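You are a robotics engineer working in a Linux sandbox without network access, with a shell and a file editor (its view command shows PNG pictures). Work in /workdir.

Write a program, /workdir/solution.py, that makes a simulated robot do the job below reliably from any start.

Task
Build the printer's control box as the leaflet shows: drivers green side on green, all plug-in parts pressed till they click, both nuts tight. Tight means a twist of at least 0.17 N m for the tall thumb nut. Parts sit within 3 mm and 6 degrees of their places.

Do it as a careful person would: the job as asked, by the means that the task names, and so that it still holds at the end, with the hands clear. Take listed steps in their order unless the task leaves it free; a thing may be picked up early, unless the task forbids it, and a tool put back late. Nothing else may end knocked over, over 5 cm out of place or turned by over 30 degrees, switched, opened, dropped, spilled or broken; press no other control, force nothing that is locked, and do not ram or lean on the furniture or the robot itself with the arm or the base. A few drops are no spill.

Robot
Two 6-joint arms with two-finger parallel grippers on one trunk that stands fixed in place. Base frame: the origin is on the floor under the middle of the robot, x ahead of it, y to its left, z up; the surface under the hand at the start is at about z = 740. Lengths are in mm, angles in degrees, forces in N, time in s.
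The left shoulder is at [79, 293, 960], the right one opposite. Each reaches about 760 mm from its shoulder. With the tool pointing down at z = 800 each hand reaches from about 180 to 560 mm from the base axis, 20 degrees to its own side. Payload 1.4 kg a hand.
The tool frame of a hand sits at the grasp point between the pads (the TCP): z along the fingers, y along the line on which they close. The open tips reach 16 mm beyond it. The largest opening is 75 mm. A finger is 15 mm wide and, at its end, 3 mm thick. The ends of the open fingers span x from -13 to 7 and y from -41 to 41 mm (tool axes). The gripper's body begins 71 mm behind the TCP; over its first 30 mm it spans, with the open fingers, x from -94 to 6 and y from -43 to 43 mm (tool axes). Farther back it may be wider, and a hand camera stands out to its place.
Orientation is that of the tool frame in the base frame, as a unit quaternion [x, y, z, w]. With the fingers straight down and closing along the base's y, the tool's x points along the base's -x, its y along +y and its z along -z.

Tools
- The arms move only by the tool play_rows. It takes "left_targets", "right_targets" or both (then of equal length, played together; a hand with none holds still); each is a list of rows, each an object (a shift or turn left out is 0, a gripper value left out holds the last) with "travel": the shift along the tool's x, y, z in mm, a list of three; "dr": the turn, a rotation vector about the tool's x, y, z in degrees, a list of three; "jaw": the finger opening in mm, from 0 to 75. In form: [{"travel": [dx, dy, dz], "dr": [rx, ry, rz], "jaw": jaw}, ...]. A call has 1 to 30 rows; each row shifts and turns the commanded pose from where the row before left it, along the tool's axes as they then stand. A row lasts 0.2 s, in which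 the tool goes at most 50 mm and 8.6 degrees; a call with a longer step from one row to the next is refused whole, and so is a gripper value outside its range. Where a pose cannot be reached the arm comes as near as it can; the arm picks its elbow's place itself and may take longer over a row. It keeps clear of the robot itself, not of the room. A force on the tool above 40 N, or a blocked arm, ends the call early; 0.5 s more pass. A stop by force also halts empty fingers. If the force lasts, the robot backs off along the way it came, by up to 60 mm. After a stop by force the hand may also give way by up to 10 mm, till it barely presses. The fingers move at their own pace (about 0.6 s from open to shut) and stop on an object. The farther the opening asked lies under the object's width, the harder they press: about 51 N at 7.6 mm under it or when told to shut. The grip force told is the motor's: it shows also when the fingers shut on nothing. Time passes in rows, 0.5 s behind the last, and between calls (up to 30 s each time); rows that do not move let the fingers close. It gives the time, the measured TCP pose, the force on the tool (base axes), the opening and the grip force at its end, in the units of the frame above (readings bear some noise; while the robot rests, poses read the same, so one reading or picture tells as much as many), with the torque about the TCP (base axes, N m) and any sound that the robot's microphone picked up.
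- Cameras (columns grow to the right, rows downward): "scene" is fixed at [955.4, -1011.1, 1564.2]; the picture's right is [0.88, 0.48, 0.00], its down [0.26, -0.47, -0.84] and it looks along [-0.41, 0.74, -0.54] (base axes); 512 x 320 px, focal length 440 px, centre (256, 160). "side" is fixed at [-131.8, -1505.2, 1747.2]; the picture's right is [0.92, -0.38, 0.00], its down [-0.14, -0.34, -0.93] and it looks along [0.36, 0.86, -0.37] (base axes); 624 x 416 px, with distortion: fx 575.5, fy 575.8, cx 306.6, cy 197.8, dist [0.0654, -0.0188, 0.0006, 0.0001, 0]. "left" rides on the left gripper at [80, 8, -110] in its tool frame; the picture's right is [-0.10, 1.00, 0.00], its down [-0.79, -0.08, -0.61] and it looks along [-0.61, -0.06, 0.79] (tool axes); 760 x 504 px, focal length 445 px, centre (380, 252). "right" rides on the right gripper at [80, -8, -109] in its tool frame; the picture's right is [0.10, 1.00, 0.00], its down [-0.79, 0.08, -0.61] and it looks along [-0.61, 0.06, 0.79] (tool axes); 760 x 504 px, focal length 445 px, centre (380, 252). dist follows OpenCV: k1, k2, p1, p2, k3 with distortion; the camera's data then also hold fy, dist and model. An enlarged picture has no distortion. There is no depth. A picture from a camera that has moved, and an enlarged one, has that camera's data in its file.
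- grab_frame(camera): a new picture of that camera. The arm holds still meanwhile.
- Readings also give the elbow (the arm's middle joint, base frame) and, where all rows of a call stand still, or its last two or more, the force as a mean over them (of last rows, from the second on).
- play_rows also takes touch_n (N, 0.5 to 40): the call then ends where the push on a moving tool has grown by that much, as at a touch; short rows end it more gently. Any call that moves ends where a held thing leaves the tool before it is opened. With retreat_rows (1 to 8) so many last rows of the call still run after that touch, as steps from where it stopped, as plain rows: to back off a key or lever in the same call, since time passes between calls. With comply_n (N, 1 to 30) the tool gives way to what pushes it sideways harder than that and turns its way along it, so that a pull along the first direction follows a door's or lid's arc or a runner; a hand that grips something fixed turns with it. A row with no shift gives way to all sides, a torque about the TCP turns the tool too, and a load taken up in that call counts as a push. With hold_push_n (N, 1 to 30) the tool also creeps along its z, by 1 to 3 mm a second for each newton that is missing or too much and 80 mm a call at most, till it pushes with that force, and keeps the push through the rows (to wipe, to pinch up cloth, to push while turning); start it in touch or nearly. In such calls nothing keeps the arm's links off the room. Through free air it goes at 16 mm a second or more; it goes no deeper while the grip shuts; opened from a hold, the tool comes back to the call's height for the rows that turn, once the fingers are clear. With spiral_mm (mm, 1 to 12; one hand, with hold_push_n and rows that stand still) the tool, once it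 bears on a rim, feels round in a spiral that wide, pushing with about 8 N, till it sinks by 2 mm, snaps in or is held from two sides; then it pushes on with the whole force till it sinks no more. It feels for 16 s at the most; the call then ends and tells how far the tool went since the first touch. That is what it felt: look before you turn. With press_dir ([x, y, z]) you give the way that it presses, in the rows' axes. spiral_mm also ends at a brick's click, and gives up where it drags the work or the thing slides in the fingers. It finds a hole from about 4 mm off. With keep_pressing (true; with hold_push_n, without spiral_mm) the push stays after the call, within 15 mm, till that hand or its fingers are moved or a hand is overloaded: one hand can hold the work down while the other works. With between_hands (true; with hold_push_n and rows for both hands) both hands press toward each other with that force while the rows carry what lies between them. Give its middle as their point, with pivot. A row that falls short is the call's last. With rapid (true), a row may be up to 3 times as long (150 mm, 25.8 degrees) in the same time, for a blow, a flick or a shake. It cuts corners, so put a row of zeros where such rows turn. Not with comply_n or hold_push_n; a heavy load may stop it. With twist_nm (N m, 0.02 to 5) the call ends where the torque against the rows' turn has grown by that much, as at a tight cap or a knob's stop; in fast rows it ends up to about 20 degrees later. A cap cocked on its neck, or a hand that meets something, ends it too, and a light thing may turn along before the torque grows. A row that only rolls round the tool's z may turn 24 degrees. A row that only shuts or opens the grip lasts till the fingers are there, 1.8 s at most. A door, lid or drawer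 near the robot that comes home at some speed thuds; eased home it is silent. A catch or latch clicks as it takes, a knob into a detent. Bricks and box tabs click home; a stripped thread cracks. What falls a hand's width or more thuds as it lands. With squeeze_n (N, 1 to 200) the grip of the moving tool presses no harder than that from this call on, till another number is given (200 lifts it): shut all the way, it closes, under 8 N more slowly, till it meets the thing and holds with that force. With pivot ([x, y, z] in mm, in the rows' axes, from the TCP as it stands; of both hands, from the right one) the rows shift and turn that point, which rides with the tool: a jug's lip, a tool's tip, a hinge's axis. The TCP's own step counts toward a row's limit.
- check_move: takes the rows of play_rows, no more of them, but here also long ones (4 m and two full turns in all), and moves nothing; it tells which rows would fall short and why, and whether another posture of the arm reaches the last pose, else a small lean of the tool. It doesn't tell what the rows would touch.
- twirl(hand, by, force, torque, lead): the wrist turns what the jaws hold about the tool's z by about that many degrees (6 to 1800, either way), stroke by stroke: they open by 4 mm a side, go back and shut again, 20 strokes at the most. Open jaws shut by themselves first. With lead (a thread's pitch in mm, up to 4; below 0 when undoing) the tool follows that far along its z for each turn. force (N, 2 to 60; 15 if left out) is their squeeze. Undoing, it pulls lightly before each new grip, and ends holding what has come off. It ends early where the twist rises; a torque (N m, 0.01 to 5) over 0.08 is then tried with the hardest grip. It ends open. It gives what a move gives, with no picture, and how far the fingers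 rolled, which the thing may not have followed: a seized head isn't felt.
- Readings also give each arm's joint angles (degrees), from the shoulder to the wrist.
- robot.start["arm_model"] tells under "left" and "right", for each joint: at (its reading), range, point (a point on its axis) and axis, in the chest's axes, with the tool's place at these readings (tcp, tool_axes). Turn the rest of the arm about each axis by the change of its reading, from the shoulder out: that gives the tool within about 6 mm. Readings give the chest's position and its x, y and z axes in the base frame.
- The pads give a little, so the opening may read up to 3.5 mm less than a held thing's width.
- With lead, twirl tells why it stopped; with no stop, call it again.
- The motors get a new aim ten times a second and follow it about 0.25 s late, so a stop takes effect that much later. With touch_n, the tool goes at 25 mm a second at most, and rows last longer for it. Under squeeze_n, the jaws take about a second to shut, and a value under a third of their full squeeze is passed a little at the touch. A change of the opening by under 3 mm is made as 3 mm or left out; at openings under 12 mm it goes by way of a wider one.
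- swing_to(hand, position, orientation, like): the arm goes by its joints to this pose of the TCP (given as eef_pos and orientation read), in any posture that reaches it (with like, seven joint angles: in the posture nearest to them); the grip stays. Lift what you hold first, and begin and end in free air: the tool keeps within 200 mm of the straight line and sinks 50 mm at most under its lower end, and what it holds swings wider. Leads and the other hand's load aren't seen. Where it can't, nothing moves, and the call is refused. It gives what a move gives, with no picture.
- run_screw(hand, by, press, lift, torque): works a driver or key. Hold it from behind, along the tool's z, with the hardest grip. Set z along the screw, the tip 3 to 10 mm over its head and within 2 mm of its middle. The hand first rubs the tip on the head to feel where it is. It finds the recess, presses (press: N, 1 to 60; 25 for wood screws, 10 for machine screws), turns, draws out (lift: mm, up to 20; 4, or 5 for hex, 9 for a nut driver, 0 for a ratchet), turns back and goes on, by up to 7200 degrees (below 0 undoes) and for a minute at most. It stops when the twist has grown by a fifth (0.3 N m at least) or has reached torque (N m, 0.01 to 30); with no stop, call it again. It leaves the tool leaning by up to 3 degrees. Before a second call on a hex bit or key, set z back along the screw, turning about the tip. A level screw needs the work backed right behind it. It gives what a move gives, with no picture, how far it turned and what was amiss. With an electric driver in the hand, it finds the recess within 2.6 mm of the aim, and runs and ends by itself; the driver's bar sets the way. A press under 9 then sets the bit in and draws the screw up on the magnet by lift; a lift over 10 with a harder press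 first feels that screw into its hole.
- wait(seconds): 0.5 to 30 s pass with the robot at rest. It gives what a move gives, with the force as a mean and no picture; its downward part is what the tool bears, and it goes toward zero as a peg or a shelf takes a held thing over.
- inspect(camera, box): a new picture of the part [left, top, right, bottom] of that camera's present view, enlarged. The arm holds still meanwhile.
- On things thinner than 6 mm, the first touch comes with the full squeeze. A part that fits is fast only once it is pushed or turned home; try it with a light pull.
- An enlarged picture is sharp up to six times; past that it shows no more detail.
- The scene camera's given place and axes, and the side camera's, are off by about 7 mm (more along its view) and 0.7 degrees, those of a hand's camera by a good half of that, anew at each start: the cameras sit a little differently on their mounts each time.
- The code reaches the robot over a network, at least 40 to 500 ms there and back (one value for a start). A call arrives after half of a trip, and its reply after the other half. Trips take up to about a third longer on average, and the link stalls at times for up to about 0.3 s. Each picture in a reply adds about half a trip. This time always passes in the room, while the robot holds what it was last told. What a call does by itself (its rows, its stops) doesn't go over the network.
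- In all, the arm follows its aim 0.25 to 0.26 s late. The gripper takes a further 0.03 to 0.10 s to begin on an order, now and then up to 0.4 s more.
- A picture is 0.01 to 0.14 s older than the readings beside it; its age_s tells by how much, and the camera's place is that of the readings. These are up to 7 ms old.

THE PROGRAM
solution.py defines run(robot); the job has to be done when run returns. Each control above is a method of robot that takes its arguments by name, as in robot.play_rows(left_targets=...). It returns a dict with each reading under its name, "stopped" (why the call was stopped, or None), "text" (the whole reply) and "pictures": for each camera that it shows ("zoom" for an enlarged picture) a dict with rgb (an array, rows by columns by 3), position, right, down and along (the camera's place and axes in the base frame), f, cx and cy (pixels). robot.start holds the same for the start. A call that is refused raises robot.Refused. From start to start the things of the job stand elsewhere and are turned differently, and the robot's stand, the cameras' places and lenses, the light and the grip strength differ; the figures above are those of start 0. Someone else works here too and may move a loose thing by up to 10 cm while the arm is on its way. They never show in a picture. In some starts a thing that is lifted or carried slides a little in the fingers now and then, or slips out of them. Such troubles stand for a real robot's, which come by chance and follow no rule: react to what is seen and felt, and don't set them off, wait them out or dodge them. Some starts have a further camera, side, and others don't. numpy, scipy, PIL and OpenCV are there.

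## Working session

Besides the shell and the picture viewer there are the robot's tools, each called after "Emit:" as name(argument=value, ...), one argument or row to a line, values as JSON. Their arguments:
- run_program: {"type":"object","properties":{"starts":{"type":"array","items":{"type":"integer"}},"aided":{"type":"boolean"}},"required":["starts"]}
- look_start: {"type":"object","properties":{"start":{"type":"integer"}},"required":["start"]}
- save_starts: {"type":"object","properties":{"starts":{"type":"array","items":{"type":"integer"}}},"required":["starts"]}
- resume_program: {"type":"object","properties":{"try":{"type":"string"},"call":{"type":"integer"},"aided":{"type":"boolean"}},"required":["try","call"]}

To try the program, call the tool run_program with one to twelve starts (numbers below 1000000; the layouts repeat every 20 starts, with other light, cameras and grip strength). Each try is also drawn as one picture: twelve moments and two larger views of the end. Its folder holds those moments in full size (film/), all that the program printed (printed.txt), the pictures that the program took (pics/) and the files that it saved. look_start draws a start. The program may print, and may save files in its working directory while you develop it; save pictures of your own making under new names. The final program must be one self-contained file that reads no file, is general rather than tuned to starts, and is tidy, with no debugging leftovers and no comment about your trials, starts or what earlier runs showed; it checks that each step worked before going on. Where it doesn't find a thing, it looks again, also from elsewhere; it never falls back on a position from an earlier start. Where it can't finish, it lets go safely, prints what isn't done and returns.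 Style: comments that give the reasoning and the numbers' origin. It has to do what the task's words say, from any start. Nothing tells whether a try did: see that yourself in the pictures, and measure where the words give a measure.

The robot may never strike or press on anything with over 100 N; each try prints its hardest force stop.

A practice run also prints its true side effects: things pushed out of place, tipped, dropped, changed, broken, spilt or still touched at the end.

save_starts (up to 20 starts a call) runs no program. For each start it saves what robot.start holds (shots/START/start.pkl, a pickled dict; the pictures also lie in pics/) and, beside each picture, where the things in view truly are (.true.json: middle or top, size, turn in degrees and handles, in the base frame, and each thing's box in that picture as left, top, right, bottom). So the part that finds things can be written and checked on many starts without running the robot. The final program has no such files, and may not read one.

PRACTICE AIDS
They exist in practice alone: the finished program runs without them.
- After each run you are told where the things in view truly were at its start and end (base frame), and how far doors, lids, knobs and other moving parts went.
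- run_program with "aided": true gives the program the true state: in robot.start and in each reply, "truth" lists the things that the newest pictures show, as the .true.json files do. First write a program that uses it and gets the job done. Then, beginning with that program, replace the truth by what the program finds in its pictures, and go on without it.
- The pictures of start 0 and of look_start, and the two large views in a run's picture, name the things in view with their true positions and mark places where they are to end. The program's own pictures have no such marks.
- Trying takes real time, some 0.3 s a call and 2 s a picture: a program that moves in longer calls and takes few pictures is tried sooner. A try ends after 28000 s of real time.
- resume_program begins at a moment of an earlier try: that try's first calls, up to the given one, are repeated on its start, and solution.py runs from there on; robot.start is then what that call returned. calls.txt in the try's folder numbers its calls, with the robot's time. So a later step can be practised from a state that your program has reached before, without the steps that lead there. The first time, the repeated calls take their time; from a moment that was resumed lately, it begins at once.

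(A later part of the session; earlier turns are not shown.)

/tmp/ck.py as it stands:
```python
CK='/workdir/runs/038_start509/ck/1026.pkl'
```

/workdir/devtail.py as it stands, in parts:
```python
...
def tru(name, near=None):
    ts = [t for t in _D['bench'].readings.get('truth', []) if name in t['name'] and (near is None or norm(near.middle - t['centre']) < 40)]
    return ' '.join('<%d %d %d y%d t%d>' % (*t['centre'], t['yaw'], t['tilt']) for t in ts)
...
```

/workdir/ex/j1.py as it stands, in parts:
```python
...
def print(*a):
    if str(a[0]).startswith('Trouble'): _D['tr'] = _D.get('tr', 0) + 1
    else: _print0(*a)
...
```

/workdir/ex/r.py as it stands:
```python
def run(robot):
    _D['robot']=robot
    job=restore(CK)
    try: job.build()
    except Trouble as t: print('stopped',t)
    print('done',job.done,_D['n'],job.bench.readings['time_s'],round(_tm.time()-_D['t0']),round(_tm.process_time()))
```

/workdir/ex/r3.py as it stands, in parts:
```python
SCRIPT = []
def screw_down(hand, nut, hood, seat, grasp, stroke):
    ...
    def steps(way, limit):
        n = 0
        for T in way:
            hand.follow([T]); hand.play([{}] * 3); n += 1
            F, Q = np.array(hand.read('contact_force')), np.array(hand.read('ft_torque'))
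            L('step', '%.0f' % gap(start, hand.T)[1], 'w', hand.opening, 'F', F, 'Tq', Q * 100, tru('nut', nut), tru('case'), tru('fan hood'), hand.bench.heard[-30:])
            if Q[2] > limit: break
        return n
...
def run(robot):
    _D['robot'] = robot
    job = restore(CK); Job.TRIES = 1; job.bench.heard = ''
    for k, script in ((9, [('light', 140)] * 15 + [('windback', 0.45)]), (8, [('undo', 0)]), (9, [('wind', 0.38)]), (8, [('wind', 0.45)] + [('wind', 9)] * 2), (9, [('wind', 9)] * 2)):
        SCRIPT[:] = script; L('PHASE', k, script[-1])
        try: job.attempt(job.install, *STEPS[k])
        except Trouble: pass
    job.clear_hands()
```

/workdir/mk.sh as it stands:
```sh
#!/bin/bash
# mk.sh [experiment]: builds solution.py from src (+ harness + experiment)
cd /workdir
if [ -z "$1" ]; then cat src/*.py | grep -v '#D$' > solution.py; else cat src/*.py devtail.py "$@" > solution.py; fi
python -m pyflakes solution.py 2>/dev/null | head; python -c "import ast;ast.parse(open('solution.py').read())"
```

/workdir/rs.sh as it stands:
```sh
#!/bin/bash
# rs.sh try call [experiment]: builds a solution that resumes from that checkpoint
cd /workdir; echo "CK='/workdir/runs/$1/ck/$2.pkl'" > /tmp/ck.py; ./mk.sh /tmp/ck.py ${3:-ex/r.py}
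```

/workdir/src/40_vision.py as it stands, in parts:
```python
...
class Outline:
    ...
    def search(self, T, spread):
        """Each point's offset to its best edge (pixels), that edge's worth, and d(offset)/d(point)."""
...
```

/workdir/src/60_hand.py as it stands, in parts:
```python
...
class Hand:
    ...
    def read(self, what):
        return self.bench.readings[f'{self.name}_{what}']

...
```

```bash
cd /workdir && grep -E 'PHASE|step|back|stroke|TROUBLE' runs/039_start509/log.txt | sed 's/ t0>/>/g; s/  */ /g' | cut -c11-150 | awk 'NR>13'
```

```text
stroke 140 <421 113 782 y77> <381 37 755 y-115>
stroke 139 <422 112 781 y-61> <381 37 754 y-115>
stroke 140 <422 112 781 y160> <381 37 755 y-115>
step 7 w 22.0 F [-2.5 0.5 -0.2] Tq [8. 8. 5.] <422 112 782 y155> <381 36 755 y-115> <385 34 777 y-115> <412 347 743 y-86> 
step 14 w 22.0 F [-0.7 -1.2 0.5] Tq [14. 15. 9.] <422 112 782 y148> <381 36 755 y-115> <385 34 777 y-115> <412 347 743 y-86> 
step 22 w 22.0 F [-0.5 -1.9 -0.1] Tq [18. 22. 16.] <422 112 782 y141> <381 36 755 y-115> <385 34 777 y-115> <412 347 743 y-86> 
step 29 w 22.0 F [-0.3 -1.3 0.1] Tq [15. 23. 19.] <422 112 782 y133> <381 36 755 y-115> <385 34 777 y-115> <412 347 743 y-86> 
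step 37 w 22.0 F [-1.2 -0.6 1.3] Tq [23. 25. 18.] <422 112 782 y128> <382 36 755 y-116> <385 34 777 y-115> <412 347 743 y-86> 
step 44 w 21.8 F [ 0. -0.6 0. ] Tq [30. 28. 28.] <423 112 782 y124> <382 36 755 y-116> <385 34 777 y-115> <412 347 743 y-86> 
step 51 w 21.8 F [ 0. -1.9 0.3] Tq [30. 29. 34.] <423 112 782 y118> <382 36 755 y-116> <386 34 777 y-116> <412 347 743 y-86> 
step 59 w 21.8 F [ 0.4 -1.3 0.5] Tq [21. 24. 36.] <424 111 781 y112> <382 36 755 y-116> <386 34 777 y-116> <412 347 743 y-86> 
step 66 w 21.8 F [ 2.1 -3.1 1.2] Tq [25. 15. 48.] <424 111 781 y107> <382 36 754 y-116> <386 34 776 y-116> <412 347 743 y-86> 
back
step 64 w 21.8 F [ 1.9 -1.1 0.7] Tq [ -2. -21. -13.] <423 112 781 y108> <382 36 754 y-116> <385 34 776 y-116> <412 347 743 y-86> 
step 53 w 21.8 F [-0.1 1.2 1.3] Tq [-42. -28. -32.] <414 116 782 y115> <378 38 755 y-112> <382 35 777 y-112> <412 347 743 y-86> 
step 44 w 21.8 F [-0.4 2.2 1.1] Tq [-33. -13. -18.] <414 115 783 y125 t1> <378 38 755 y-112 t1> <382 35 777 y-112 t1> <412 347 743 y-86> 
step 37 w 21.8 F [1. 1.1 2.3] Tq [-22. 12. -12.] <416 115 783 y132 t1> <379 37 755 y-113 t1> <383 35 777 y-113 t1> <412 347 743 y-86> 
step 30 w 21.8 F [0.7 2.9 1.9] Tq [-13. 24. -18.] <417 115 782 y139> <379 37 755 y-113> <383 35 777 y-113> <412 347 743 y-86> 
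step 22 w 21.8 F [-0.9 2.8 3.2] Tq [-20. 20. -16.] <418 114 782 y146> <380 37 755 y-114> <384 35 777 y-113> <412 347 743 y-86> 
step 14 w 21.8 F [-0.1 2.4 2.1] Tq [ -3. 34. -14.] <419 114 781 y155> <380 37 755 y-114> <384 34 777 y-114> <412 347 743 y-86> 
step 6 w 21.8 F [-1.4 1.8 0.7] Tq [12. 25. -4.] <421 113 781 y162> <381 36 754 y-115> <385 34 776 y-115> <412 347 743 y-86> 
step 0 w 21.8 F [0.4 1.1 1.2] Tq [ 5. 27. -6.] <424 111 781 y169> <383 36 755 y-116> <386 33 776 y-116> <412 347 743 y-86> 
PHASE 8 ('undo', 0)
step 134 w 22.4 F [-0.1 2.3 3.7] Tq [-24. 3. -5.] <347 -48 781 y99> <380 32 754 y-115> <383 30 776 y-115> <412 347 743 y-86> 
step 125 w 22.4 F [-1. -0.2 0.3] Tq [-13. 1. -10.] <347 -48 781 y108> <380 32 754 y-115> <383 29 776 y-115> <412 347 743 y-86> 
step 118 w 22.4 F [0.6 1.1 0.3] Tq [-4. -7. -7.] <348 -49 781 y116> <380 31 754 y-114> <383 29 776 y-114> <412 347 743 y-86> 
step 110 w 22.4 F [1.6 0.7 3. ] Tq [ 8. 12. -7.] <348 -49 781 y122> <380 31 754 y-114> <383 29 776 y-114> <412 347 743 y-86> 
step 103 w 22.4 F [-2.1 -1.5 -2.8] Tq [ 7. -8. -4.] <348 -49 781 y130> <380 31 754 y-114> <383 28 776 y-114> <412 347 743 y-86> 
step 96 w 22.4 F [-1.4 -1.3 -2.5] Tq [ 8. -4. -4.] <348 -50 781 y137> <380 30 754 y-114> <383 28 776 y-114> <412 347 743 y-86> 
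step 89 w 22.4 F [0.8 0.6 0.6] Tq [ 0. -11. -5.] <348 -50 781 y144> <380 30 754 y-114> <383 28 776 y-114> <412 347 743 y-86> 
step 81 w 22.4 F [ 0.3 -1.7 -1.7] Tq [24. 4. -5.] <348 -50 781 y152> <379 30 754 y-114> <383 28 776 y-114> <412 347 743 y-86> 
step 74 w 22.4 F [-1. -1.2 -1.4] Tq [ 7. -16. -2.] <348 -50 781 y158> <379 30 754 y-114> <383 28 776 y-114> <412 347 743 y-86> 
step 66 w 22.4 F [0.8 0.3 3.1] Tq [12. 6. -6.] <348 -50 781 y166> <379 30 754 y-114> <383 28 776 y-114> <412 347 743 y-86> 
step 59 w 22.4 F [-1.1 -0.2 0.3] Tq [11. -8. -4.] <348 -51 781 y173> <379 30 754 y-114> <383 27 776 y-114> <412 347 743 y-86> 
step 51 w 22.4 F [1.2 1.7 5.3] Tq [-2. 19. -4.] <348 -51 781 y-179> <379 30 754 y-114> <382 27 776 y-114> <412 347 743 y-86> 
step 45 w 22.4 F [-2. -0.5 2.2] Tq [ 19. -40. 1.] <348 -51 781 y-173> <379 29 754 y-114> <382 27 776 y-113> <412 347 743 y-86> 
step 36 w 22.4 F [1.6 0.4 4.1] Tq [ 0. 16. 2.] <348 -51 781 y-164> <379 29 754 y-114> <382 27 776 y-113> <412 347 743 y-86> 
step 30 w 22.4 F [-1.4 -1.7 1.6] Tq [ 20. -33. 3.] <348 -51 781 y-158> <379 29 754 y-114> <382 27 776 y-113> <412 347 743 y-86> 
step 23 w 22.4 F [-2.4 -1.5 1.7] Tq [ 28. -35. 1.] <349 -52 781 y-151> <379 29 754 y-113> <382 27 776 y-113> <412 347 743 y-86> 
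step 14 w 22.4 F [-2.1 -1. 2.3] Tq [ 24. -31. 0.] <349 -52 781 y-143> <379 29 754 y-113> <382 27 776 y-113> <412 347 743 y-86> 
step 8 w 22.4 F [-2.1 -2.1 4. ] Tq [ 23. -24. 1.] <349 -52 781 y-136> <379 29 754 y-113> <382 26 776 y-113> <412 347 743 y-86> 
step 0 w 22.4 F [-1.8 -2.9 1.5] Tq [ 46. -28. -5.] <349 -52 781 y-128> <379 29 754 y-113> <382 26 776 y-113> <412 347 743 y-86> 
PHASE 9 ('wind', 0.38)
step 7 w 21.8 F [-0.1 0.9 1.6] Tq [4. 5. 0.] <416 107 781 y166> <378 30 754 y-113> <382 29 776 y-113> <412 347 743 y-86> 
step 15 w 21.8 F [-2. 1.6 0.3] Tq [ -8. -14. 3.] <416 108 781 y157> <378 30 754 y-113> <382 30 776 y-113> <412 347 743 y-86> 
step 22 w 21.8 F [-1.3 2.3 0. ] Tq [-19. 11. 7.] <416 108 781 y151> <378 31 754 y-113> <382 30 776 y-113> <412 347 743 y-86> 
step 29 w 21.8 F [0.5 0.6 0.7] Tq [11. 13. 10.] <416 108 781 y143> <378 31 754 y-113> <382 30 776 y-113> <412 347 743 y-86> 
step 37 w 21.8 F [0. 1.9 1. ] Tq [-9. -4. 9.] <416 108 781 y135> <378 31 754 y-113> <382 30 776 y-113> <412 347 743 y-86> 
step 44 w 21.8 F [2. 0.7 2.8] Tq [-6. 5. 7.] <416 108 781 y128> <378 31 754 y-114> <382 31 776 y-114> <412 347 743 y-86> 
step 51 w 21.8 F [-1.1 1.3 0.3] Tq [-1. 4. 12.] <417 109 781 y122> <378 32 754 y-114> <382 31 776 y-114> <412 347 743 y-86> 
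step 59 w 21.8 F [0.7 0.8 1.1] Tq [10. 8. 16.] <417 109 781 y114> <378 32 754 y-114> <382 31 776 y-114> <412 347 743 y-86> 
step 66 w 21.8 F [-0.3 -0.6 -0.7] Tq [13. 4. 24.] <417 109 781 y106> <378 32 754 y-114> <382 31 776 y-114> <412 347 743 y-86> 
step 74 w 21.8 F [-0.7 1.8 -0.1] Tq [ 6. 5. 18.] <417 109 781 y99> <378 32 754 y-114> <382 31 776 y-114> <412 347 743 y-86> 
step 81 w 21.8 F [-0.3 1.9 -0.6] Tq [ 5. 1. 27.] <417 109 781 y92> <378 32 754 y-114> <382 32 776 y-114> <412 347 743 y-86> 
step 88 w 21.8 F [-0.5 0.4 0.3] Tq [ 4. 2. 29.] <417 109 781 y85> <378 33 754 y-114> <382 32 776 y-114> <412 347 743 y-86> 
step 96 w 21.8 F [-0.1 1.8 -0.3] Tq [ 6. -2. 37.] <417 109 781 y78> <378 33 754 y-114> <382 32 776 y-114> <412 347 743 y-86> 
step 103 w 21.8 F [2.5 0.1 3.3] Tq [-7. 6. 34.] <417 110 781 y70> <378 33 754 y-114> <382 32 776 y-114> <412 347 743 y-86> 
step 110 w 21.8 F [ 2.4 -1.7 3. ] Tq [ 4. 3. 35.] <417 110 781 y64> <378 33 754 y-114> <382 32 776 y-114> <412 347 743 y-86> 
step 118 w 21.8 F [2.7 0.5 2. ] Tq [-10. -4. 36.] <417 110 781 y57> <378 33 754 y-114> <382 32 776 y-114> <412 347 743 y-86> 
step 125 w 21.8 F [ 1.8 -1.6 3.2] Tq [ -6. -22. 41.] <418 110 781 y50> <378 33 754 y-115> <381 33 776 y-115> <412 347 743 y-86> 
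PHASE 8 ('wind', 9)
step 7 w 22.2 F [-1.6 -1.8 -0.9] Tq [ 6. -7. 3.] <345 -47 781 y-137> <377 33 754 y-115> <380 32 776 y-115> <412 347 743 y-86> 
step 14 w 22.2 F [-0.6 0. -0.5] Tq [0. 7. 5.] <345 -47 781 y-144> <376 33 754 y-115> <380 32 776 y-115> <412 347 743 y-86> 
step 22 w 22.2 F [-1.1 -1.9 -0.6] Tq [-3. 10. 6.] <344 -47 781 y-152> <376 33 754 y-115> <380 32 776 y-115> <412 347 743 y-86> 
step 30 w 22.2 F [-2. -0.9 -0.4] Tq [ 8. -20. 3.] <344 -47 781 y-159> <376 33 754 y-115> <380 32 776 y-115> <412 347 743 y-86> 
step 37 w 22.2 F [-1.8 -2.6 -0.1] Tq [ 16. -20. 4.] <344 -47 781 y-167> <376 33 754 y-115> <379 32 776 y-115> <412 347 743 y-86> 
step 44 w 22.2 F [-1.5 -2.5 -0.1] Tq [ 3. -16. 2.] <344 -47 781 y-174> <376 33 755 y-115> <379 32 777 y-115> <412 347 743 y-86> 
step 52 w 22.2 F [-1.8 -2.4 0.2] Tq [ 3. -1. 8.] <342 -47 781 y178> <375 33 754 y-115> <378 32 776 y-115> <412 347 743 y-86> 
step 59 w 22.2 F [-1.6 -1.7 0.1] Tq [ 6. -24. 6.] <342 -47 781 y171> <375 32 754 y-115> <378 31 776 y-115> <412 347 743 y-86> 
step 66 w 22.2 F [-2.7 -2.2 1. ] Tq [ 2. -8. 10.] <341 -47 781 y164> <374 32 754 y-115> <378 31 776 y-115> <412 347 743 y-86> 
step 74 w 22.2 F [-1.4 -1.3 -0.5] Tq [ 2. -2. 10.] <341 -47 781 y156> <374 32 754 y-116> <378 31 776 y-116> <412 347 743 y-86> 
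step 81 w 22.2 F [-2.3 -2.5 -0.2] Tq [ -3. -13. 13.] <340 -47 781 y150> <374 32 755 y-116> <377 31 776 y-116> <412 347 743 y-86> 
step 88 w 22.2 F [-0.7 -1.8 -0.2] Tq [ 0. -2. 17.] <340 -47 781 y142> <374 32 754 y-116> <377 31 776 y-116> <412 347 743 y-86> 
step 95 w 22.2 F [-3.9 -4. -0.2] Tq [-2. -9. 18.] <340 -47 781 y135> <373 32 755 y-116> <377 31 777 y-116> <412 347 743 y-86> 
step 103 w 22.2 F [-4.3 -4.6 0.8] Tq [ 5. -4. 16.] <338 -47 782 y127> <373 32 755 y-116> <376 31 777 y-116> <412 347 743 y-86> 
step 110 w 22.2 F [-3. -3.8 0.2] Tq [22. 8. 21.] <338 -47 781 y121> <373 32 755 y-117> <376 31 776 y-117> <412 347 743 y-86> 
step 118 w 22.2 F [-3.5 -3.7 -0.4] Tq [25. 4. 28.] <337 -46 781 y113> <372 32 755 y-117> <376 31 776 y-117> <412 347 743 y-86> 
step 125 w 22.2 F [-2.9 -5.3 -0.4] Tq [33. 4. 26.] <337 -46 781 y106> <372 32 755 y-117> <376 31 776 y-117> <412 347 743 y-86> 
step 132 w 22.2 F [-2.7 -4.7 0.5] Tq [42. 3. 31.] <336 -46 781 y99> <372 32 755 y-117> <375 31 776 y-117> <412 347 743 y-86> 
step 140 w 22.2 F [-4. -5.7 1.9] Tq [45. 1. 33.] <336 -46 781 y92> <372 32 754 y-117> <375 31 776 y-117> <412 347 743 y-86> 
step 5 w 22.0 F [-0.1 1. 0.9] Tq [-18. 8. 24.] <336 -46 781 y92> <371 32 754 y-117> <375 31 776 y-117> <412 347 743 y-86> 
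step 14 w 21.6 F [-0.1 -0.1 0. ] Tq [-30. 31. 27.] <335 -46 781 y87> <371 32 754 y-118> <374 31 776 y-118> <412 347 743 y-86> 
step 22 w 21.8 F [-1.6 -0.6 0.2] Tq [-22. 10. 29.] <334 -46 781 y80> <371 32 754 y-118> <374 31 776 y-118> <412 347 743 y-86> 
step 29 w 21.8 F [-0.3 -0.5 -0.3] Tq [-25. 36. 38.] <334 -46 781 y74> <370 32 754 y-118> <374 31 776 y-118> <412 347 743 y-86> 
step 37 w 21.8 F [-1.9 -1.4 0. ] Tq [-18. 7. 41.] <333 -46 781 y66> <370 32 754 y-118> <373 31 776 y-118> <412 347 743 y-86> 
step 44 w 21.8 F [-3.1 0.2 0. ] Tq [-13. 0. 45.] <332 -46 781 y60> <370 32 754 y-119> <373 31 776 y-119> <412 347 743 y-86> 
step 51 w 21.8 F [-2.4 -1.1 -0.8] Tq [-8. 10. 48.] <332 -46 781 y53> <369 32 754 y-119> <373 31 776 y-119> <412 347 743 y-86> 
step 59 w 21.8 F [-3.6 0.6 0.1] Tq [-7. 1. 51.] <331 -46 781 y46> <369 32 754 y-119> <373 31 776 y-119> <412 347 743 y-86> 
step 66 w 22.0 F [-3.8 -0.5 0.3] Tq [-2. 15. 49.] <331 -45 781 y43> <369 32 754 y-119> <372 30 776 y-119> <412 347 743 y-86> 
step 74 w 22.4 F [-2.1 1.5 3.1] Tq [-1. 12. 42.] <331 -45 781 y42> <369 32 754 y-119> <372 30 776 y-119> <412 347 743 y-86> 
step 82 w 22.2 F [-3.4 1.9 1.5] Tq [-3. 3. 29.] <331 -46 781 y41> <369 32 754 y-119> <372 30 776 y-119> <412 347 743 y-86> 
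step 89 w 21.8 F [-6. -2. 0.] Tq [-2. -1. 23.] <331 -46 781 y41> <369 31 755 y-119> <372 30 776 y-119> <412 347 743 y-86> 
step 94 w 21.8 F [-4.6 -2.2 -0.1] Tq [ 5. 10. 48.] <331 -46 781 y40> <369 31 754 y-119> <372 30 776 y-119> <412 347 743 y-86> 
step 103 w 22.2 F [-4.4 -1.6 -0.9] Tq [12. 7. 43.] <330 -46 781 y38> <369 31 755 y-119> <372 30 776 y-119> <412 347 743 y-86> 
step 111 w 22.4 F [-4.4 -2.5 0.5] Tq [-1. -2. 34.] <330 -46 781 y37> <369 31 755 y-119> <372 30 776 y-119> <412 347 743 y-86> 
step 118 w 21.8 F [-1.1 -1.2 3. ] Tq [18. 17. 19.] <330 -46 781 y37> <368 31 754 y-119> <372 30 776 y-119> <412 347 743 y-86> 
step 125 w 21.6 F [-1. -0.1 2.3] Tq [15. 3. 35.] <330 -46 781 y36> <368 31 754 y-120> <372 30 776 y-120> <412 347 743 y-86> 
step 134 w 21.0 F [ 0.3 -0.9 2.3] Tq [ 8. 2. -2.] <330 -46 781 y36> <368 31 754 y-120> <372 30 776 y-120> <412 347 743 y-86> 
step 140 w 20.4 F [ 1.8 -2. 1.4] Tq [11. 0. 12.] <329 -46 781 y36> <368 31 754 y-120> <372 30 776 y-120> <412 347 743 y-86> 
step 5 w 21.8 F [-0.9 -0.5 0. ] Tq [-6. 4. 32.] <329 -46 781 y35> <368 31 754 y-120> <371 29 776 y-120> <412 347 743 y-86> 
step 14 w 22.0 F [-1.4 0. 1.7] Tq [10. 18. 47.] <326 -45 781 y32> <366 31 754 y-121> <370 30 776 y-121> <412 347 743 y-86> 
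step 22 w 22.4 F [-1.8 -0.2 3.3] Tq [-11. 22. 45.] <325 -45 781 y31> <366 31 754 y-121> <369 30 776 y-121> <412 347 743 y-86> 
step 30 w 22.4 F [-2. 0.2 3.3] Tq [ 0. 9. 35.] <325 -45 781 y30> <366 31 754 y-121> <369 30 776 y-121> <412 347 743 y-86> 
step 38 w 22.0 F [-3.2 -2.4 0.5] Tq [ 6. -5. 28.] <325 -45 781 y30> <366 31 754 y-121> <369 29 776 y-121> <412 347 743 y-86> 
step 43 w 21.8 F [-2.7 2.2 5.5] Tq [-3. 9. 41.] <325 -45 781 y29> <366 31 754 y-121> <369 29 776 y-121> <412 347 743 y-86> 
step 51 w 22.0 F [-3.8 -0.3 0.2] Tq [-1. 15. 49.] <325 -45 781 y27> <366 31 754 y-121> <369 29 776 y-121> <412 347 743 y-86> 
step 59 w 22.4 F [-4.2 -1.1 -0.5] Tq [-1. -8. 43.] <324 -45 781 y26> <366 31 754 y-121> <369 29 776 y-121> <412 347 743 y-86> 
step 67 w 22.2 F [-2.3 0. 3.2] Tq [ 1. 4. 32.] <324 -45 781 y26> <366 31 754 y-121> <369 29 776 y-121> <412 347 743 y-86> 
step 74 w 21.8 F [-5.1 -2.9 0.4] Tq [ 1. -20. 31.] <325 -45 781 y25> <366 30 755 y-121> <369 29 776 y-121> <412 347 743 y-86> 
step 80 w 21.8 F [-5. -1.6 -0.3] Tq [-7. 4. 48.] <324 -45 781 y24> <366 30 755 y-122> <369 29 776 y-122> <412 347 743 y-86> 
step 88 w 22.2 F [-1.7 1.2 2.5] Tq [-1. -4. 50.] <324 -45 781 y23> <365 30 754 y-122> <369 29 776 y-122> <412 347 743 y-86> 
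step 96 w 22.4 F [-3.4 0.4 1.2] Tq [-1. -2. 35.] <324 -45 781 y22> <365 30 754 y-122> <369 29 776 y-122> <412 347 743 y-86> 
step 104 w 21.8 F [-4.3 -2.7 -0.4] Tq [ 2. 0. 18.] <324 -45 781 y22> <365 30 755 y-122> <369 29 776 y-122> <412 347 743 y-86> 
step 109 w 21.6 F [-3.7 -2. 0.3] Tq [ 1. -11. 34.] <324 -45 781 y21> <365 30 755 y-122> <369 29 776 y-122> <412 347 743 y-86> 
step 117 w 21.6 F [-2.2 -0.7 -0.8] Tq [ 8. -13. 45.] <323 -45 781 y20> <365 30 754 y-122> <369 29 776 y-122> <412 347 743 y-86> 
step 127 w 20.8 F [ 1.7 -0.5 0.9] Tq [ 8. 4. 12.] <323 -45 781 y20> <365 30 754 y-122> <368 29 776 y-122> <412 347 743 y-86> 
step 132 w 20.4 F [ 1.7 -0.6 2.8] Tq [ 2. 5. 28.] <323 -45 781 y19> <365 30 754 y-122> <368 29 776 y-122> <412 347 743 y-86> 
TROUBLE the right hand was stopped: stopped in row 3 (right hand): the held thing left the tool; the commanded pose is now the measured one
PHASE 9 ('wind', 9)
step 5 w 21.8 F [-0.6 -0.2 0.6] Tq [18. 29. 28.] <418 100 781 y38> <364 33 754 y-126> <367 32 776 y-126> <412 347 743 y-86> 
step 14 w 22.0 F [ 1.2 -0.7 -0.5] Tq [21. 36. 46.] <419 100 781 y31> <364 34 754 y-127> <367 32 776 y-127> <412 347 743 y-86> 
step 22 w 22.0 F [ 1.6 -1.5 1.6] Tq [34. 31. 44.] <419 100 781 y24> <364 34 754 y-127> <367 32 776 y-127> <412 347 743 y-86> 
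step 30 w 22.2 F [ 1.2 -0.2 1.1] Tq [17. 20. 44.] <419 101 781 y21> <364 34 754 y-127> <367 33 776 y-127> <412 347 743 y-86> 
step 37 w 22.4 F [ 5. -1. 6.5] Tq [30. 18. 39.] <419 101 781 y20> <364 34 754 y-127> <367 33 776 y-127> <412 347 743 y-86> 
step 45 w 22.0 F [ 2.7 -0.7 1.8] Tq [20. 7. 29.] <419 101 781 y20> <364 35 754 y-127> <367 33 776 y-127> <412 347 743 y-86> 
step 52 w 21.8 F [3.5 0.8 1.1] Tq [ 1. 4. 42.] <419 101 781 y19> <364 35 754 y-127> <367 33 776 y-127> <412 347 743 y-86> 
step 58 w 21.8 F [ 3.6 -0.3 1.6] Tq [ 8. 8. 50.] <419 101 781 y17> <364 35 754 y-127> <367 33 776 y-127> <412 347 743 y-86> 
step 67 w 22.4 F [3.9 0.8 1.1] Tq [-1. 0. 44.] <419 101 781 y16> <364 35 754 y-127> <367 34 776 y-127> <412 347 743 y-86> 
step 74 w 22.4 F [ 6.4 -1. 4.9] Tq [ 9. -10. 35.] <419 101 781 y15> <364 35 754 y-127> <367 34 776 y-127> <412 347 743 y-86> 
step 82 w 22.0 F [3.1 0.8 0. ] Tq [ 5. -7. 29.] <419 101 781 y15> <364 36 754 y-127> <367 34 776 y-127> <412 347 743 y-86> 
step 88 w 21.8 F [3.5 2.6 0.6] Tq [-17. -6. 42.] <419 102 781 y14> <364 36 754 y-127> <367 34 776 y-127> <412 347 743 y-86> 
step 95 w 22.0 F [ 5.9 -0.2 5.1] Tq [-12. -9. 49.] <420 102 781 y12> <364 36 754 y-127> <367 34 776 y-127> <412 347 743 y-86> 
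step 104 w 22.4 F [6.5 2.3 3.9] Tq [ -4. -13. 42.] <420 102 781 y11> <364 36 754 y-127> <367 34 776 y-127> <412 347 743 y-86> 
step 111 w 22.4 F [5.4 1.3 3.9] Tq [-4. -3. 41.] <420 102 781 y10> <364 36 754 y-127> <367 34 776 y-127> <412 347 743 y-86> 
step 118 w 21.8 F [6.1 1.3 4.1] Tq [-5. -8. 33.] <420 102 781 y10> <364 36 754 y-128> <367 35 776 y-128> <412 347 743 y-86> 
step 125 w 21.8 F [4.5 3.3 0.7] Tq [-10. -26. 45.] <420 102 781 y9> <364 36 754 y-128> <367 35 776 y-128> <412 347 743 y-86> 
step 132 w 22.2 F [ 5.2 4.7 -0.4] Tq [-11. -11. 54.] <420 102 781 y7> <364 36 755 y-128> <367 35 776 y-128> <412 347 743 y-86> 
step 141 w 22.4 F [8.1 3.5 1.4] Tq [ -5. -20. 38.] <420 102 781 y6> <364 37 754 y-128> <367 35 776 y-128> <412 347 743 y-86> 
step 6 w 21.8 F [ 0.2 -1.2 0.1] Tq [10. 35. 25.] <419 106 781 y6> <364 40 754 y-127> <367 38 776 y-127> <412 347 743 y-86> 
step 15 w 21.8 F [1.5 0.8 0.2] Tq [ 8. 39. 23.] <419 107 781 y-2> <364 41 754 y-127> <367 39 776 y-127> <412 347 743 y-86> 
step 22 w 21.8 F [1.4 0. 0.1] Tq [10. 34. 27.] <419 108 781 y-8> <364 41 754 y-127> <367 40 776 y-127> <412 347 743 y-86> 
step 29 w 21.8 F [0.9 0.2 1.2] Tq [12. 27. 26.] <420 108 781 y-16> <365 42 754 y-127> <368 40 776 y-127> <412 347 743 y-86> 
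step 37 w 21.8 F [ 4.5 -1.1 3.2] Tq [20. 33. 26.] <422 107 781 y-23> <366 42 754 y-128> <369 40 776 y-128> <412 347 743 y-86> 
step 44 w 21.8 F [ 1.8 -0.1 -0.6] Tq [ 6. 15. 30.] <422 108 781 y-29> <366 42 754 y-128> <369 41 776 y-128> <412 347 743 y-86> 
step 51 w 22.0 F [3.1 0.1 0. ] Tq [26. 19. 28.] <422 108 781 y-36> <366 43 754 y-128> <369 41 776 y-128> <412 347 743 y-86> 
step 60 w 22.0 F [ 3.5 0.3 -0.1] Tq [-2. 15. 30.] <422 108 781 y-41> <366 43 754 y-128> <369 41 776 y-128> <412 347 743 y-86> 
step 67 w 22.2 F [ 3.3 -0.4 -0.2] Tq [19. -4. 26.] <422 108 781 y-47> <366 43 754 y-128> <369 41 776 y-128> <412 347 743 y-86> 
step 74 w 22.4 F [ 3.1 0.7 -0.2] Tq [ 5. -1. 29.] <422 109 781 y-50> <366 43 754 y-128> <369 41 776 y-128> <412 347 743 y-86> 
step 82 w 22.4 F [ 3. 2.3 -0.6] Tq [-12. 0. 26.] <422 109 781 y-52> <366 43 754 y-128> <369 42 776 y-128> <412 347 743 y-86> 
step 89 w 22.0 F [2.6 1.6 0.5] Tq [-4. -5. 27.] <422 109 781 y-54> <366 43 754 y-128> <369 42 776 y-128> <412 347 743 y-86> 
step 95 w 21.8 F [7. 1.3 0.5] Tq [-15. -1. 39.] <422 109 781 y-55> <366 43 754 y-128> <369 42 776 y-128> <412 347 743 y-86> 
step 101 w 22.0 F [7.1 1.8 1.1] Tq [-8. -1. 67.] <422 109 781 y-55> <366 44 754 y-128> <369 42 776 y-128> <412 347 743 y-86> 
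step 112 w 22.4 F [7. 2. 0.6] Tq [-9. 2. 53.] <422 109 781 y-55> <366 44 754 y-128> <369 42 776 y-128> <412 347 743 y-86> 
step 119 w 22.2 F [ 7.9 2.4 -0.6] Tq [-5. 4. 40.] <422 109 781 y-55> <365 44 754 y-128> <369 42 776 y-128> <412 347 743 y-86> 
step 125 w 21.8 F [8.1 2.7 1.3] Tq [-8. 2. 44.] <422 109 781 y-55> <365 44 754 y-128> <369 42 776 y-128> <412 347 743 y-86> 
step 131 w 22.0 F [9.1 2.3 0. ] Tq [-13. 11. 68.] <422 109 781 y-55> <365 44 754 y-128> <369 42 776 y-128> <412 347 743 y-86> 
step 141 w 22.4 F [9.4 3.3 0.3] Tq [-10. 2. 55.] <421 109 781 y-55> <365 44 754 y-128> <368 42 776 y-128> <412 347 743 y-86> 
```

```bash
cd /workdir && grep -ciE 'heard|crack' runs/039_start509/log.txt; grep -iE 'heard|crack' runs/039_start509/log.txt | cut -c1-250 | head; n=$(grep -n 'step 141 w 22.4 F \[8.1' runs/039_start509/log.txt | cut -d: -f1); sed -n "$((n-3)),$((n+16))p" runs/039_start509/log.txt | cut -c1-230; grep -E 'step|stroke' runs/034*/log.txt | sed 's/ t0>/>/g; s/  */ /g' | cut -c11-150 | awk 'NR>13'
```

```text
0
1552   2556 step 132 w 22.2 F [ 5.2  4.7 -0.4] Tq [-11. -11.  54.] <420 102 781 y7 t0> <364 36 755 y-128 t0> <367 35 776 y-128 t0> <412 347 743 y-86 t0> 
1553   2557    .  l 2 d [-0.8 -1.2  0.4]   at [415.4  97.9 805.8] F [8.3 2.9 1.2] w 22.4  
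1554   2558    .  l 3 d [0 0 0]   at [415.4  97.9 805.8] F [8.1 3.5 1.4] w 22.4  
1554   2558 step 141 w 22.4 F [8.1 3.5 1.4] Tq [ -5. -20.  38.] <420 102 781 y6 t0> <364 37 754 y-128 t0> <367 35 776 y-128 t0> <412 347 743 y-86 t0> 
1555   2559    .  l 1 d [0 0 0] [40.0]  at [408.   97.1 805.7] F [4.8 0.8 0.8] w 40.8  
1556   2564    .  l 23 d [  1.7   2.5 -18.2]   at [392.7  93.5 822.4] F [ 1.7 -0.1  0.3] w 40.2  
1557   2564 measure l hood OK q0.81 a0.96 n612 moved(tool) [-7.8  4.6 -0. ] [0.2 0.1 1.4] vs truth [-1.4  0.8 -2.3] yaw 54/-126 tilt 0/0 
1558   2567    .  l 3 d [-22.  -11.4  10.7]   at [414.1 103.2 811.3] F [ 0.7 -0.3  0. ] w 40.2  
1559   2568    .  l 2 d [-0.5  0.6  1.9]   at [414.6 103.1 808.9] F [-0.7  0.1 -0.5] w 40.2  
1560   2569    .  l 1 d [0 0 0] [0] {'squeeze_n': 200} at [414.4 104.2 808.3] F [-0.1  0.9  0.6] w 21.8  
1561   2570    .  l 2 d [-0.1  0.1  0.1]   at [416.2 102.5 808. ] F [-0.9 -1.2 -0.1] w 21.8  
1562   2572    .  l 3 d [0 0 0]   at [416.1 102.8 808. ] F [ 0.2 -1.2  0.1] w 21.8  
1562   2572 step 6 w 21.8 F [ 0.2 -1.2  0.1] Tq [10. 35. 25.] <419 106 781 y6 t0> <364 40 754 y-127 t0> <367 38 776 y-127 t0> <412 347 743 y-86 t0> 
1563   2573    .  l 3 d [-0.1  2.3 -0.1]   at [415.9 103.4 808. ] F [-0.5 -1.  -0.7] w 21.8  
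1564   2574    .  l 3 d [0 0 0]   at [415.7 103.9 808. ] F [1.5 0.8 0.2] w 21.8  
1564   2574 step 15 w 21.8 F [1.5 0.8 0.2] Tq [ 8. 39. 23.] <419 107 781 y-2 t0> <364 41 754 y-127 t0> <367 39 776 y-127 t0> <412 347 743 y-86 t0> 
1565   2575    .  l 2 d [0.5 1.3 0.2]   at [415.7 104.2 807.8] F [ 0.6 -1.4  0.3] w 21.8  
1566   2576    .  l 3 d [0 0 0]   at [415.2 104.8 807.5] F [1.4 0.  0.1] w 21.8  
1566   2576 step 22 w 21.8 F [1.4 0.  0.1] Tq [10. 34. 27.] <419 108 781 y-8 t0> <364 41 754 y-127 t0> <367 40 776 y-127 t0> <412 347 743 y-86 t0> 
1567   2577    .  l 2 d [ 0.6  0.3 -0.1]   at [416.5 104.5 807.6] F [ 1.   0.6 -0.2] w 21.8  
stroke 139 <464 177 781 y-152> <395 125 754 y34>
stroke 89 <465 177 781 y119> <396 126 754 y34>
step 7 F [ 1.1 -0.4 3.9] Tq [11. 20. 6.] j6 -5.8 <464 178 781 y112> <396 126 754 y34> 
step 15 F [0.1 0.6 4.1] Tq [ -9. -19. 3.] j6 -7.4 <464 178 781 y104> <396 126 754 y34> 
step 22 F [-0.7 -0.3 0.2] Tq [20. 12. 6.] j6 1.4 <464 178 781 y96> <396 126 754 y34> 
step 30 F [ 1.6 -0.2 4.1] Tq [12. 12. 7.] j6 -7.9 <464 178 781 y89> <396 126 754 y34> 
step 37 F [ 2.4 -1.5 3.8] Tq [27. 15. 8.] j6 -11.3 <464 178 781 y82> <396 126 754 y34> 
step 44 F [ 1.5 -1.2 3.8] Tq [27. 9. 5.] j6 -5.3 <464 178 781 y74> <396 126 754 y34> 
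step 51 F [-0.9 0.2 0.5] Tq [ 8. -3. 7.] j6 -3.0 <464 178 781 y67> <396 126 754 y34> 
step 59 F [ 2. -2.7 5. ] Tq [23. 6. 7.] j6 -14.0 <464 178 781 y59> <396 126 754 y34> 
step 66 F [ 1.4 -2.9 -0.1] Tq [30. 2. 8.] j6 -13.3 <464 179 781 y52> <396 126 754 y34> 
step 73 F [ 0.5 -1.3 1.9] Tq [24. 0. 14.] j6 -13.0 <464 179 781 y45> <396 127 754 y34> 
step 81 F [-0.6 -1.6 -0.1] Tq [16. -6. 15.] j6 -17.9 <464 179 781 y38> <396 127 754 y34> 
step 88 F [-1.1 -1.4 -1. ] Tq [ 17. -14. 17.] j6 -19.2 <464 179 781 y30> <396 127 754 y34> 
step 95 F [-1.2 -3.2 -1.2] Tq [ 27. -13. 20.] j6 -27.6 <464 179 781 y23> <396 127 754 y34> 
step 103 F [-1.2 -3.3 -2.5] Tq [ 31. -27. 21.] j6 -26.8 <464 179 781 y15> <396 127 754 y34> 
step 111 F [-0.4 -2.4 0.6] Tq [ 26. -23. 26.] j6 -26.8 <464 179 781 y8> <396 127 754 y34> 
step 117 F [ 1.9 -2. 0.8] Tq [17. -4. 28.] j6 -23.5 <464 179 781 y1> <396 127 754 y34> 
step 126 F [-0.5 -0.9 -2.1] Tq [ 10. -40. 29.] j6 -25.0 <465 179 781 y-7> <396 128 754 y34> 
step 132 F [ 2.4 -2.2 2.9] Tq [11. 3. 31.] j6 -24.2 <465 179 781 y-14> <396 128 754 y34> 
step 140 F [-0.8 -1.4 0.4] Tq [ 11. -26. 32.] j6 -31.0 <465 179 781 y-21> <396 128 754 y33> 
step 5 F [ 2.4 -2.1 3.8] Tq [21. 56. 35.] j6 -33.6 <465 179 781 y-25> <396 128 754 y34> 
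step 15 F [ 1.3 -2.1 0.5] Tq [12. 25. 35.] j6 -37.4 <465 179 781 y-35> <396 128 754 y33> 
step 22 F [ 1.9 -2.7 3.6] Tq [21. 35. 43.] j6 -46.4 <466 179 781 y-42> <396 128 754 y33> 
step 29 F [ 3.9 -3. 3.2] Tq [15. 39. 44.] j6 -55.3 <466 179 781 y-49> <396 128 754 y33> 
step 36 F [ 2.1 -2.8 1.3] Tq [-2. 30. 47.] j6 -57.5 <466 179 781 y-56> <396 128 754 y33> 
step 44 F [ 2.6 -3.4 2.8] Tq [-3. 30. 55.] j6 -69.2 <466 179 781 y-63> <396 128 754 y33> 
step 51 F [ 2. -2.7 0.2] Tq [-5. 24. 58.] j6 -69.4 <466 178 781 y-70> <396 128 754 y33> 
step 59 F [ 2.4 -3.9 2.2] Tq [ 0. 22. 54.] j6 -69.8 <466 178 781 y-76> <396 128 754 y33> 
step 67 F [ 0.1 -1.9 -0.4] Tq [-3. -6. 45.] j6 -52.9 <466 179 781 y-77> <396 128 755 y33> 
step 74 F [ 2.1 -3.4 0.2] Tq [-5. -1. 36.] j6 -50.6 <466 179 781 y-78> <396 129 754 y33> 
step 80 F [ 1.9 -4.2 -0.1] Tq [20. -1. 58.] j6 -68.4 <466 179 781 y-81> <396 129 754 y33> 
step 88 F [ 5.3 -3.6 1. ] Tq [-1. 15. 59.] j6 -66.1 <465 179 781 y-88> <396 129 754 y33> 
step 96 F [ 1.4 -4.7 -0.7] Tq [ 27. -11. 69.] j6 -76.7 <465 179 781 y-96> <396 129 754 y33> 
step 103 F [ 2.6 -5.7 0.6] Tq [ 40. -14. 61.] j6 -64.6 <465 179 781 y-100> <396 129 754 y33> 
step 111 F [ 2.4 -4.4 -0.1] Tq [10. 2. 55.] j6 -59.9 <465 180 781 y-101> <396 129 754 y33> 
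step 119 F [ 1.1 -3.6 0.3] Tq [14. -8. 44.] j6 -46.8 <465 180 781 y-102> <396 129 754 y33> 
step 125 F [ 3.9 -3.3 3.1] Tq [-13. 10. 45.] j6 -41.2 <465 180 781 y-102> <396 129 754 y33> 
step 132 F [ 0.9 -3.9 0.6] Tq [-3. -6. 56.] j6 -59.2 <465 180 781 y-102> <396 129 754 y33> 
step 140 F [ 0.3 -3.8 0.4] Tq [ 13. -12. 60.] j6 -60.3 <465 180 781 y-104> <396 129 754 y33> 
```

```bash
cd /workdir && for d in runs/02[5-9]* runs/03[2-7]*; do [ -f $d/log.txt ] && echo $d $(head -1 $d/log.txt | cut -c1-12) $(grep -c heard $d/log.txt); done | awk '$2>20'; cat runs/*/log.txt | grep -o 'heard[^|]*' | sed 's/[0-9.]\+/N/g' | sort | uniq -c | sort -rn | head; tail -3 runs/039_start509/calls.txt; cat runs/039_start509/printed.txt; cat runs/*/log.txt | grep -i twirl | cut -c1-400 | head
```

```text
runs/032_start409 682 1323 1
runs/033_start1013 742 1235 0
runs/034_start1013 742 1235 0
runs/035_start1013 742 1235 0
    374 heard: snap
     25 heard: thud 
     11 heard: snap 
      1 heard: thud, thud, thud
      1 heard: pop 
1607 2630.6 s play_rows
1608 2631.8 s play_rows
1609 2637.1 s play_rows
Trouble: the right hand was stopped: stopped in row 3 (right hand): the held thing left the tool; the commanded pose is now the measured one
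 331    662    . twirl l 0 d [0 0 0]  {'by': 720, 'force': 15, 'torque': 0.25, 'lead': 1} at [444.7 227.6 805. ] F [1.8 0.  0.6] w 35.4  fingers rolled: 720.0 | strokes: 6
 332    662 twirl q [ 11.7  43.9  84.3  51.3  89.4 -11.2] tcp in hood [-87.8  10.6  54.7] tilt 0.6 Tq [-1.  0.  2.] [([446.0, 228.0, 785.0], 25.0, 0), ([429.0, 285.0, 752.0], -7.0, 90)] [([397.0, 157.0, 776.0], -124.0, 0)] [([394.0, 159.0, 754.0], -124.0, 0)]
 333    727    . twirl l 0 d [0 0 0]  {'by': 720, 'force': 15, 'torque': 0.25, 'lead': 1} at [454.8 224.1 804. ] F [-2.1  0.3 -0.9] w 74.5  fingers rolled: 720.0 | strokes: 6
 334    727 twirl q [ 12.4  46.9  79.4  54.1  89.7 -15.5] tcp in hood [-86.5  21.2  54. ] tilt 1.4 Tq [ 0. -5.  4.] [([455.0, 226.0, 783.0], 26.0, 0), ([429.0, 285.0, 752.0], -7.0, 90)] [([397.0, 163.0, 776.0], -132.0, 0)] [([395.0, 165.0, 754.0], -132.0, 0)]
 335    831    . twirl l 0 d [0 0 0]  {'by': 720, 'force': 15, 'torque': 0.25, 'lead': 1} at [460.7 219.9 800.3] F [-0.3 -0.4  0. ] w 0.0 the grip shut on nothing fingers rolled: 621.0 | strokes: 5 | stopped: the grip shut on nothing
 336    831 twirl q [ 5.1 40.6 91.5 48.4 89.9 83.2] tcp in hood [-83.5  28.2  49.2] tilt 1.7 Tq [2. 3. 0.] [([458.0, 204.0, 781.0], -100.0, 0), ([465.0, 303.0, 752.0], 7.0, 90)] [([496.0, 127.0, 776.0], -64.0, 0)] [([492.0, 125.0, 754.0], -64.0, 0)]
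 249    444    . twirl r 0 d [0 0 0]  {'by': 360, 'force': 15, 'torque': 0.25, 'lead': 1} at [418.5 -37.5 817.1] F [-0.7 -0.6 -0.7] w 35.5  fingers rolled: 360.0 | strokes: 3
 251    444 twirled off [ 0.8 -0.2  5.3] tool [-1.6 -0.3 -4.6] q [30.7 48.6 73.1 57.  88.6 61.2] Tq [ 0.  2. -4.] [([509.0, 180.0, 753.0], -42.0, 70), ([418.0, -39.0, 786.0], 48.0, 0)] [([414.0, 47.0, 754.0], -90.0, 0)]
 254    475    . twirl r 0 d [0 0 0]  {'by': 360, 'force': 15, 'torque': 0.25, 'lead': 1} at [416.7 -38.3 813.3] F [1.5 0.9 0.2] w 35.5  fingers rolled: 360.0 | strokes: 3
 256    475 twirled off [ 0.8 -0.4  4.1] tool [-0.2 -1.4 -1.6] q [30.6 48.7 74.  56.3 88.3 61.3] Tq [1. 1. 2.] [([509.0, 180.0, 753.0], -42.0, 70), ([418.0, -40.0, 785.0], 49.0, 0)] [([414.0, 46.0, 754.0], -90.0, 0)]
```

```bash
cd /workdir && python3 - <<'E'
s=open('ex/r3.py').read()
a=s.index("    for k, script in"); b=s.index("        SCRIPT[:]")
s=s[:a]+"    for k, script in ((9, [('light', 140)] * 15 + [('wind', 0.45), ('wind', 0.55), ('wind', 9), ('wind', 9)]), (8, [('windback', 0.42), ('windback', 0.42)])):\n"+s[b:]
s=s.replace("tru('nut', nut), tru('case'), tru('fan hood'),","tru('nut', nut), tru('case'),")
open('ex/r4.py','w').write(s)
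E
./rs.sh 038_start509 1026 ex/r4.py
```

```text
(no output)
```

Emit:
resume_program(
  try="038_start509",
  call=1026,
  aided=true,
)

```text
start 509: the program ran to its end; ended at 2371 s after 415 calls; force stops 0; side effects: none; picture: runs/040_start509/film.png
truly, at the start (base frame, mm): controller case middle [510.0, 50.0, 754.0], turned -90.0 degrees; controller card middle [507.0, -164.0, 758.0], turned 70.0 degrees; fan hood middle [356.0, 392.0, 768.0], turned 25.0 degrees; motor driver middle [385.0, -301.0, 757.0], turned 100.0 degrees; motor driver middle [424.0, -315.0, 758.0], turned -91.0 degrees; motor driver middle [485.0, -344.0, 758.0], turned 102.0 degrees; motor driver middle [341.0, -362.0, 757.0], turned -53.0 degrees; flat fuse middle [324.0, -72.0, 746.0], turned -130.0 degrees; terminal block middle [338.0, -292.0, 751.0], turned -105.0 degrees; tall thumb nut middle [320.0, 235.0, 754.0], turned -162.0 degrees; tall thumb nut middle [471.0, 260.0, 756.0], turned 81.0 degrees; circuit parts board middle [410.0, -230.0, 747.0], turned -90.0 degrees; fan hood board middle [418.0, 350.0, 743.0], turned -86.0 degrees; control box leaflet middle [733.0, 155.0, 873.0], turned -86.0 degrees
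truly, at the end (base frame, mm): controller case middle [367.0, 24.0, 754.0], turned -106.0 degrees; fan hood middle [371.0, 22.0, 776.0], turned -106.0 degrees; tall thumb nut middle [395.0, 105.0, 781.0], turned 29.0 degrees; tall thumb nut middle [347.0, -60.0, 781.0], turned 102.0 degrees; fan hood board middle [412.0, 347.0, 743.0], turned -86.0 degrees; circuit parts board middle [411.0, -237.0, 747.0], turned -90.0 degrees; orange t-shirt middle [611.0, -522.0, 776.0], its own corners (two of the hem, then the upper outer ends) [[615.0, -601.0, 745.0], [607.0, -529.0, 745.0], [709.0, -473.0, 745.0], [534.0, -577.0, 745.0]], the middle of its top edge [633.0, -438.0, 749.0], 21% lying open; laundry bin middle [620.0, -525.0, 782.0], turned 0.0 degrees
Trouble: the left hand was stopped: stopped in row 2 (left hand): the held thing left the tool; the commanded pose is now the measured one
```

```bash
cd /workdir; cat > /tmp/st.py <<'E'
import re,sys,glob
out=''
for l in open(glob.glob('runs/%s*/log.txt'%sys.argv[1])[0]):
    m=re.search(r' step (\d+) .*F \[(.*?)\] Tq \[(.*?)\] <\d+ -?\d+ (\d+) y(-?\d+) t\d+> <\d+ -?\d+ \d+ y(-?\d+) t(\d+)>(.*)',l)
    if m:
        if int(m[1])<8: out+='\n  '
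        out+='%d:%s%s%s '%((int(m[5])-int(m[6]))%360,m[3].split()[2].strip('.'),'t'+m[7] if m[7]!='0' else '',m[8].strip())
    elif re.search('PHASE|back|TROUBLE|heard',l): out+='\n'+l[:150]
    elif ' stroke ' in l: out+=re.sub(r'<\d+ -?\d+ ','<',l.split('stroke')[1].strip())+'; '
print(out)
E
python3 /tmp/st.py 040
```

```text
1026   1724 PHASE 9 ('wind', 9)
139 <786 y-59 t0> <754 y-116 t0>; 139 <786 y162 t0> <754 y-116 t0>; 139 <786 y24 t0> <754 y-116 t0>; 139 <785 y-116 t0> <755 y-116 t0>; 139 <785 y108 t0> <755 y-116 t0>; 140 <784 y-31 t0> <754 y-116 t0>; 139 <784 y-170 t0> <754 y-116 t0>; 139 <784 y51 t0> <755 y-116 t0>; 139 <783 y-88 t0> <754 y-116 t0>; 140 <783 y133 t0> <754 y-116 t0>; 139 <783 y-4 t0> <754 y-116 t0>; 140 <782 y-144 t0> <754 y-116 t0>; 139 <782 y78 t0> <754 y-117 t0>; 139 <781 y-61 t0> <754 y-117 t0>; 139 <781 y160 t0> <754 y-117 t0>; 
  269:-7 263:1 255:6 248:9 241:13 233:17 228:19 220:19 215:24 211:27 205:32 198:33 191:32 185:38 179:39 172:43 165:44 159:45 153:50 
  153:29 153:25 151:44 146:52 144:48 143:40 143:32 143:55 142:62 
  141:46 140:45t1 139:36t1 139:28t1 138:45 136:58 135:28 135:42 134:1 
1247   2127 TROUBLE the left hand was stopped: stopped in row 2 (left hand): the held thing left the tool; the commanded pose is now the measured one

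1247   2127 PHASE 8 ('windback', 0.42)

  192:14 185:16 177:13 170:18 163:16 156:20 153:24 151:16 149:21 142:22 136:27 130:31 123:24 116:26 110:33 103:32 97:34 91:36 88:18 
1312   2215 back
88:-25 90:-24 96:-18 102:-18 109:-13 116:-12 123:-9 131:-9 137:-20 144:-9 151:-12 159:-11 166:-9 172:-15 180:-6 186:-9 194:-8 200:-10 
  208:-5 
  207:6 207:3 207:5 207:2 207:2 208:1 208:5 208:7 208:1 208:2 208:-4 208:1 208:3 208:0 208:3 208:3 208:3 208:0 208:4 
1393   2308 back
208:0 208:-2 208:-2 208:-5 208:0 208:-2 208:-4 208:-1 208:-4 208:-2 208:-3 208:2 208:-3 208:1 208:1 208:3 208:2 
  208:2 
  208:3 
```

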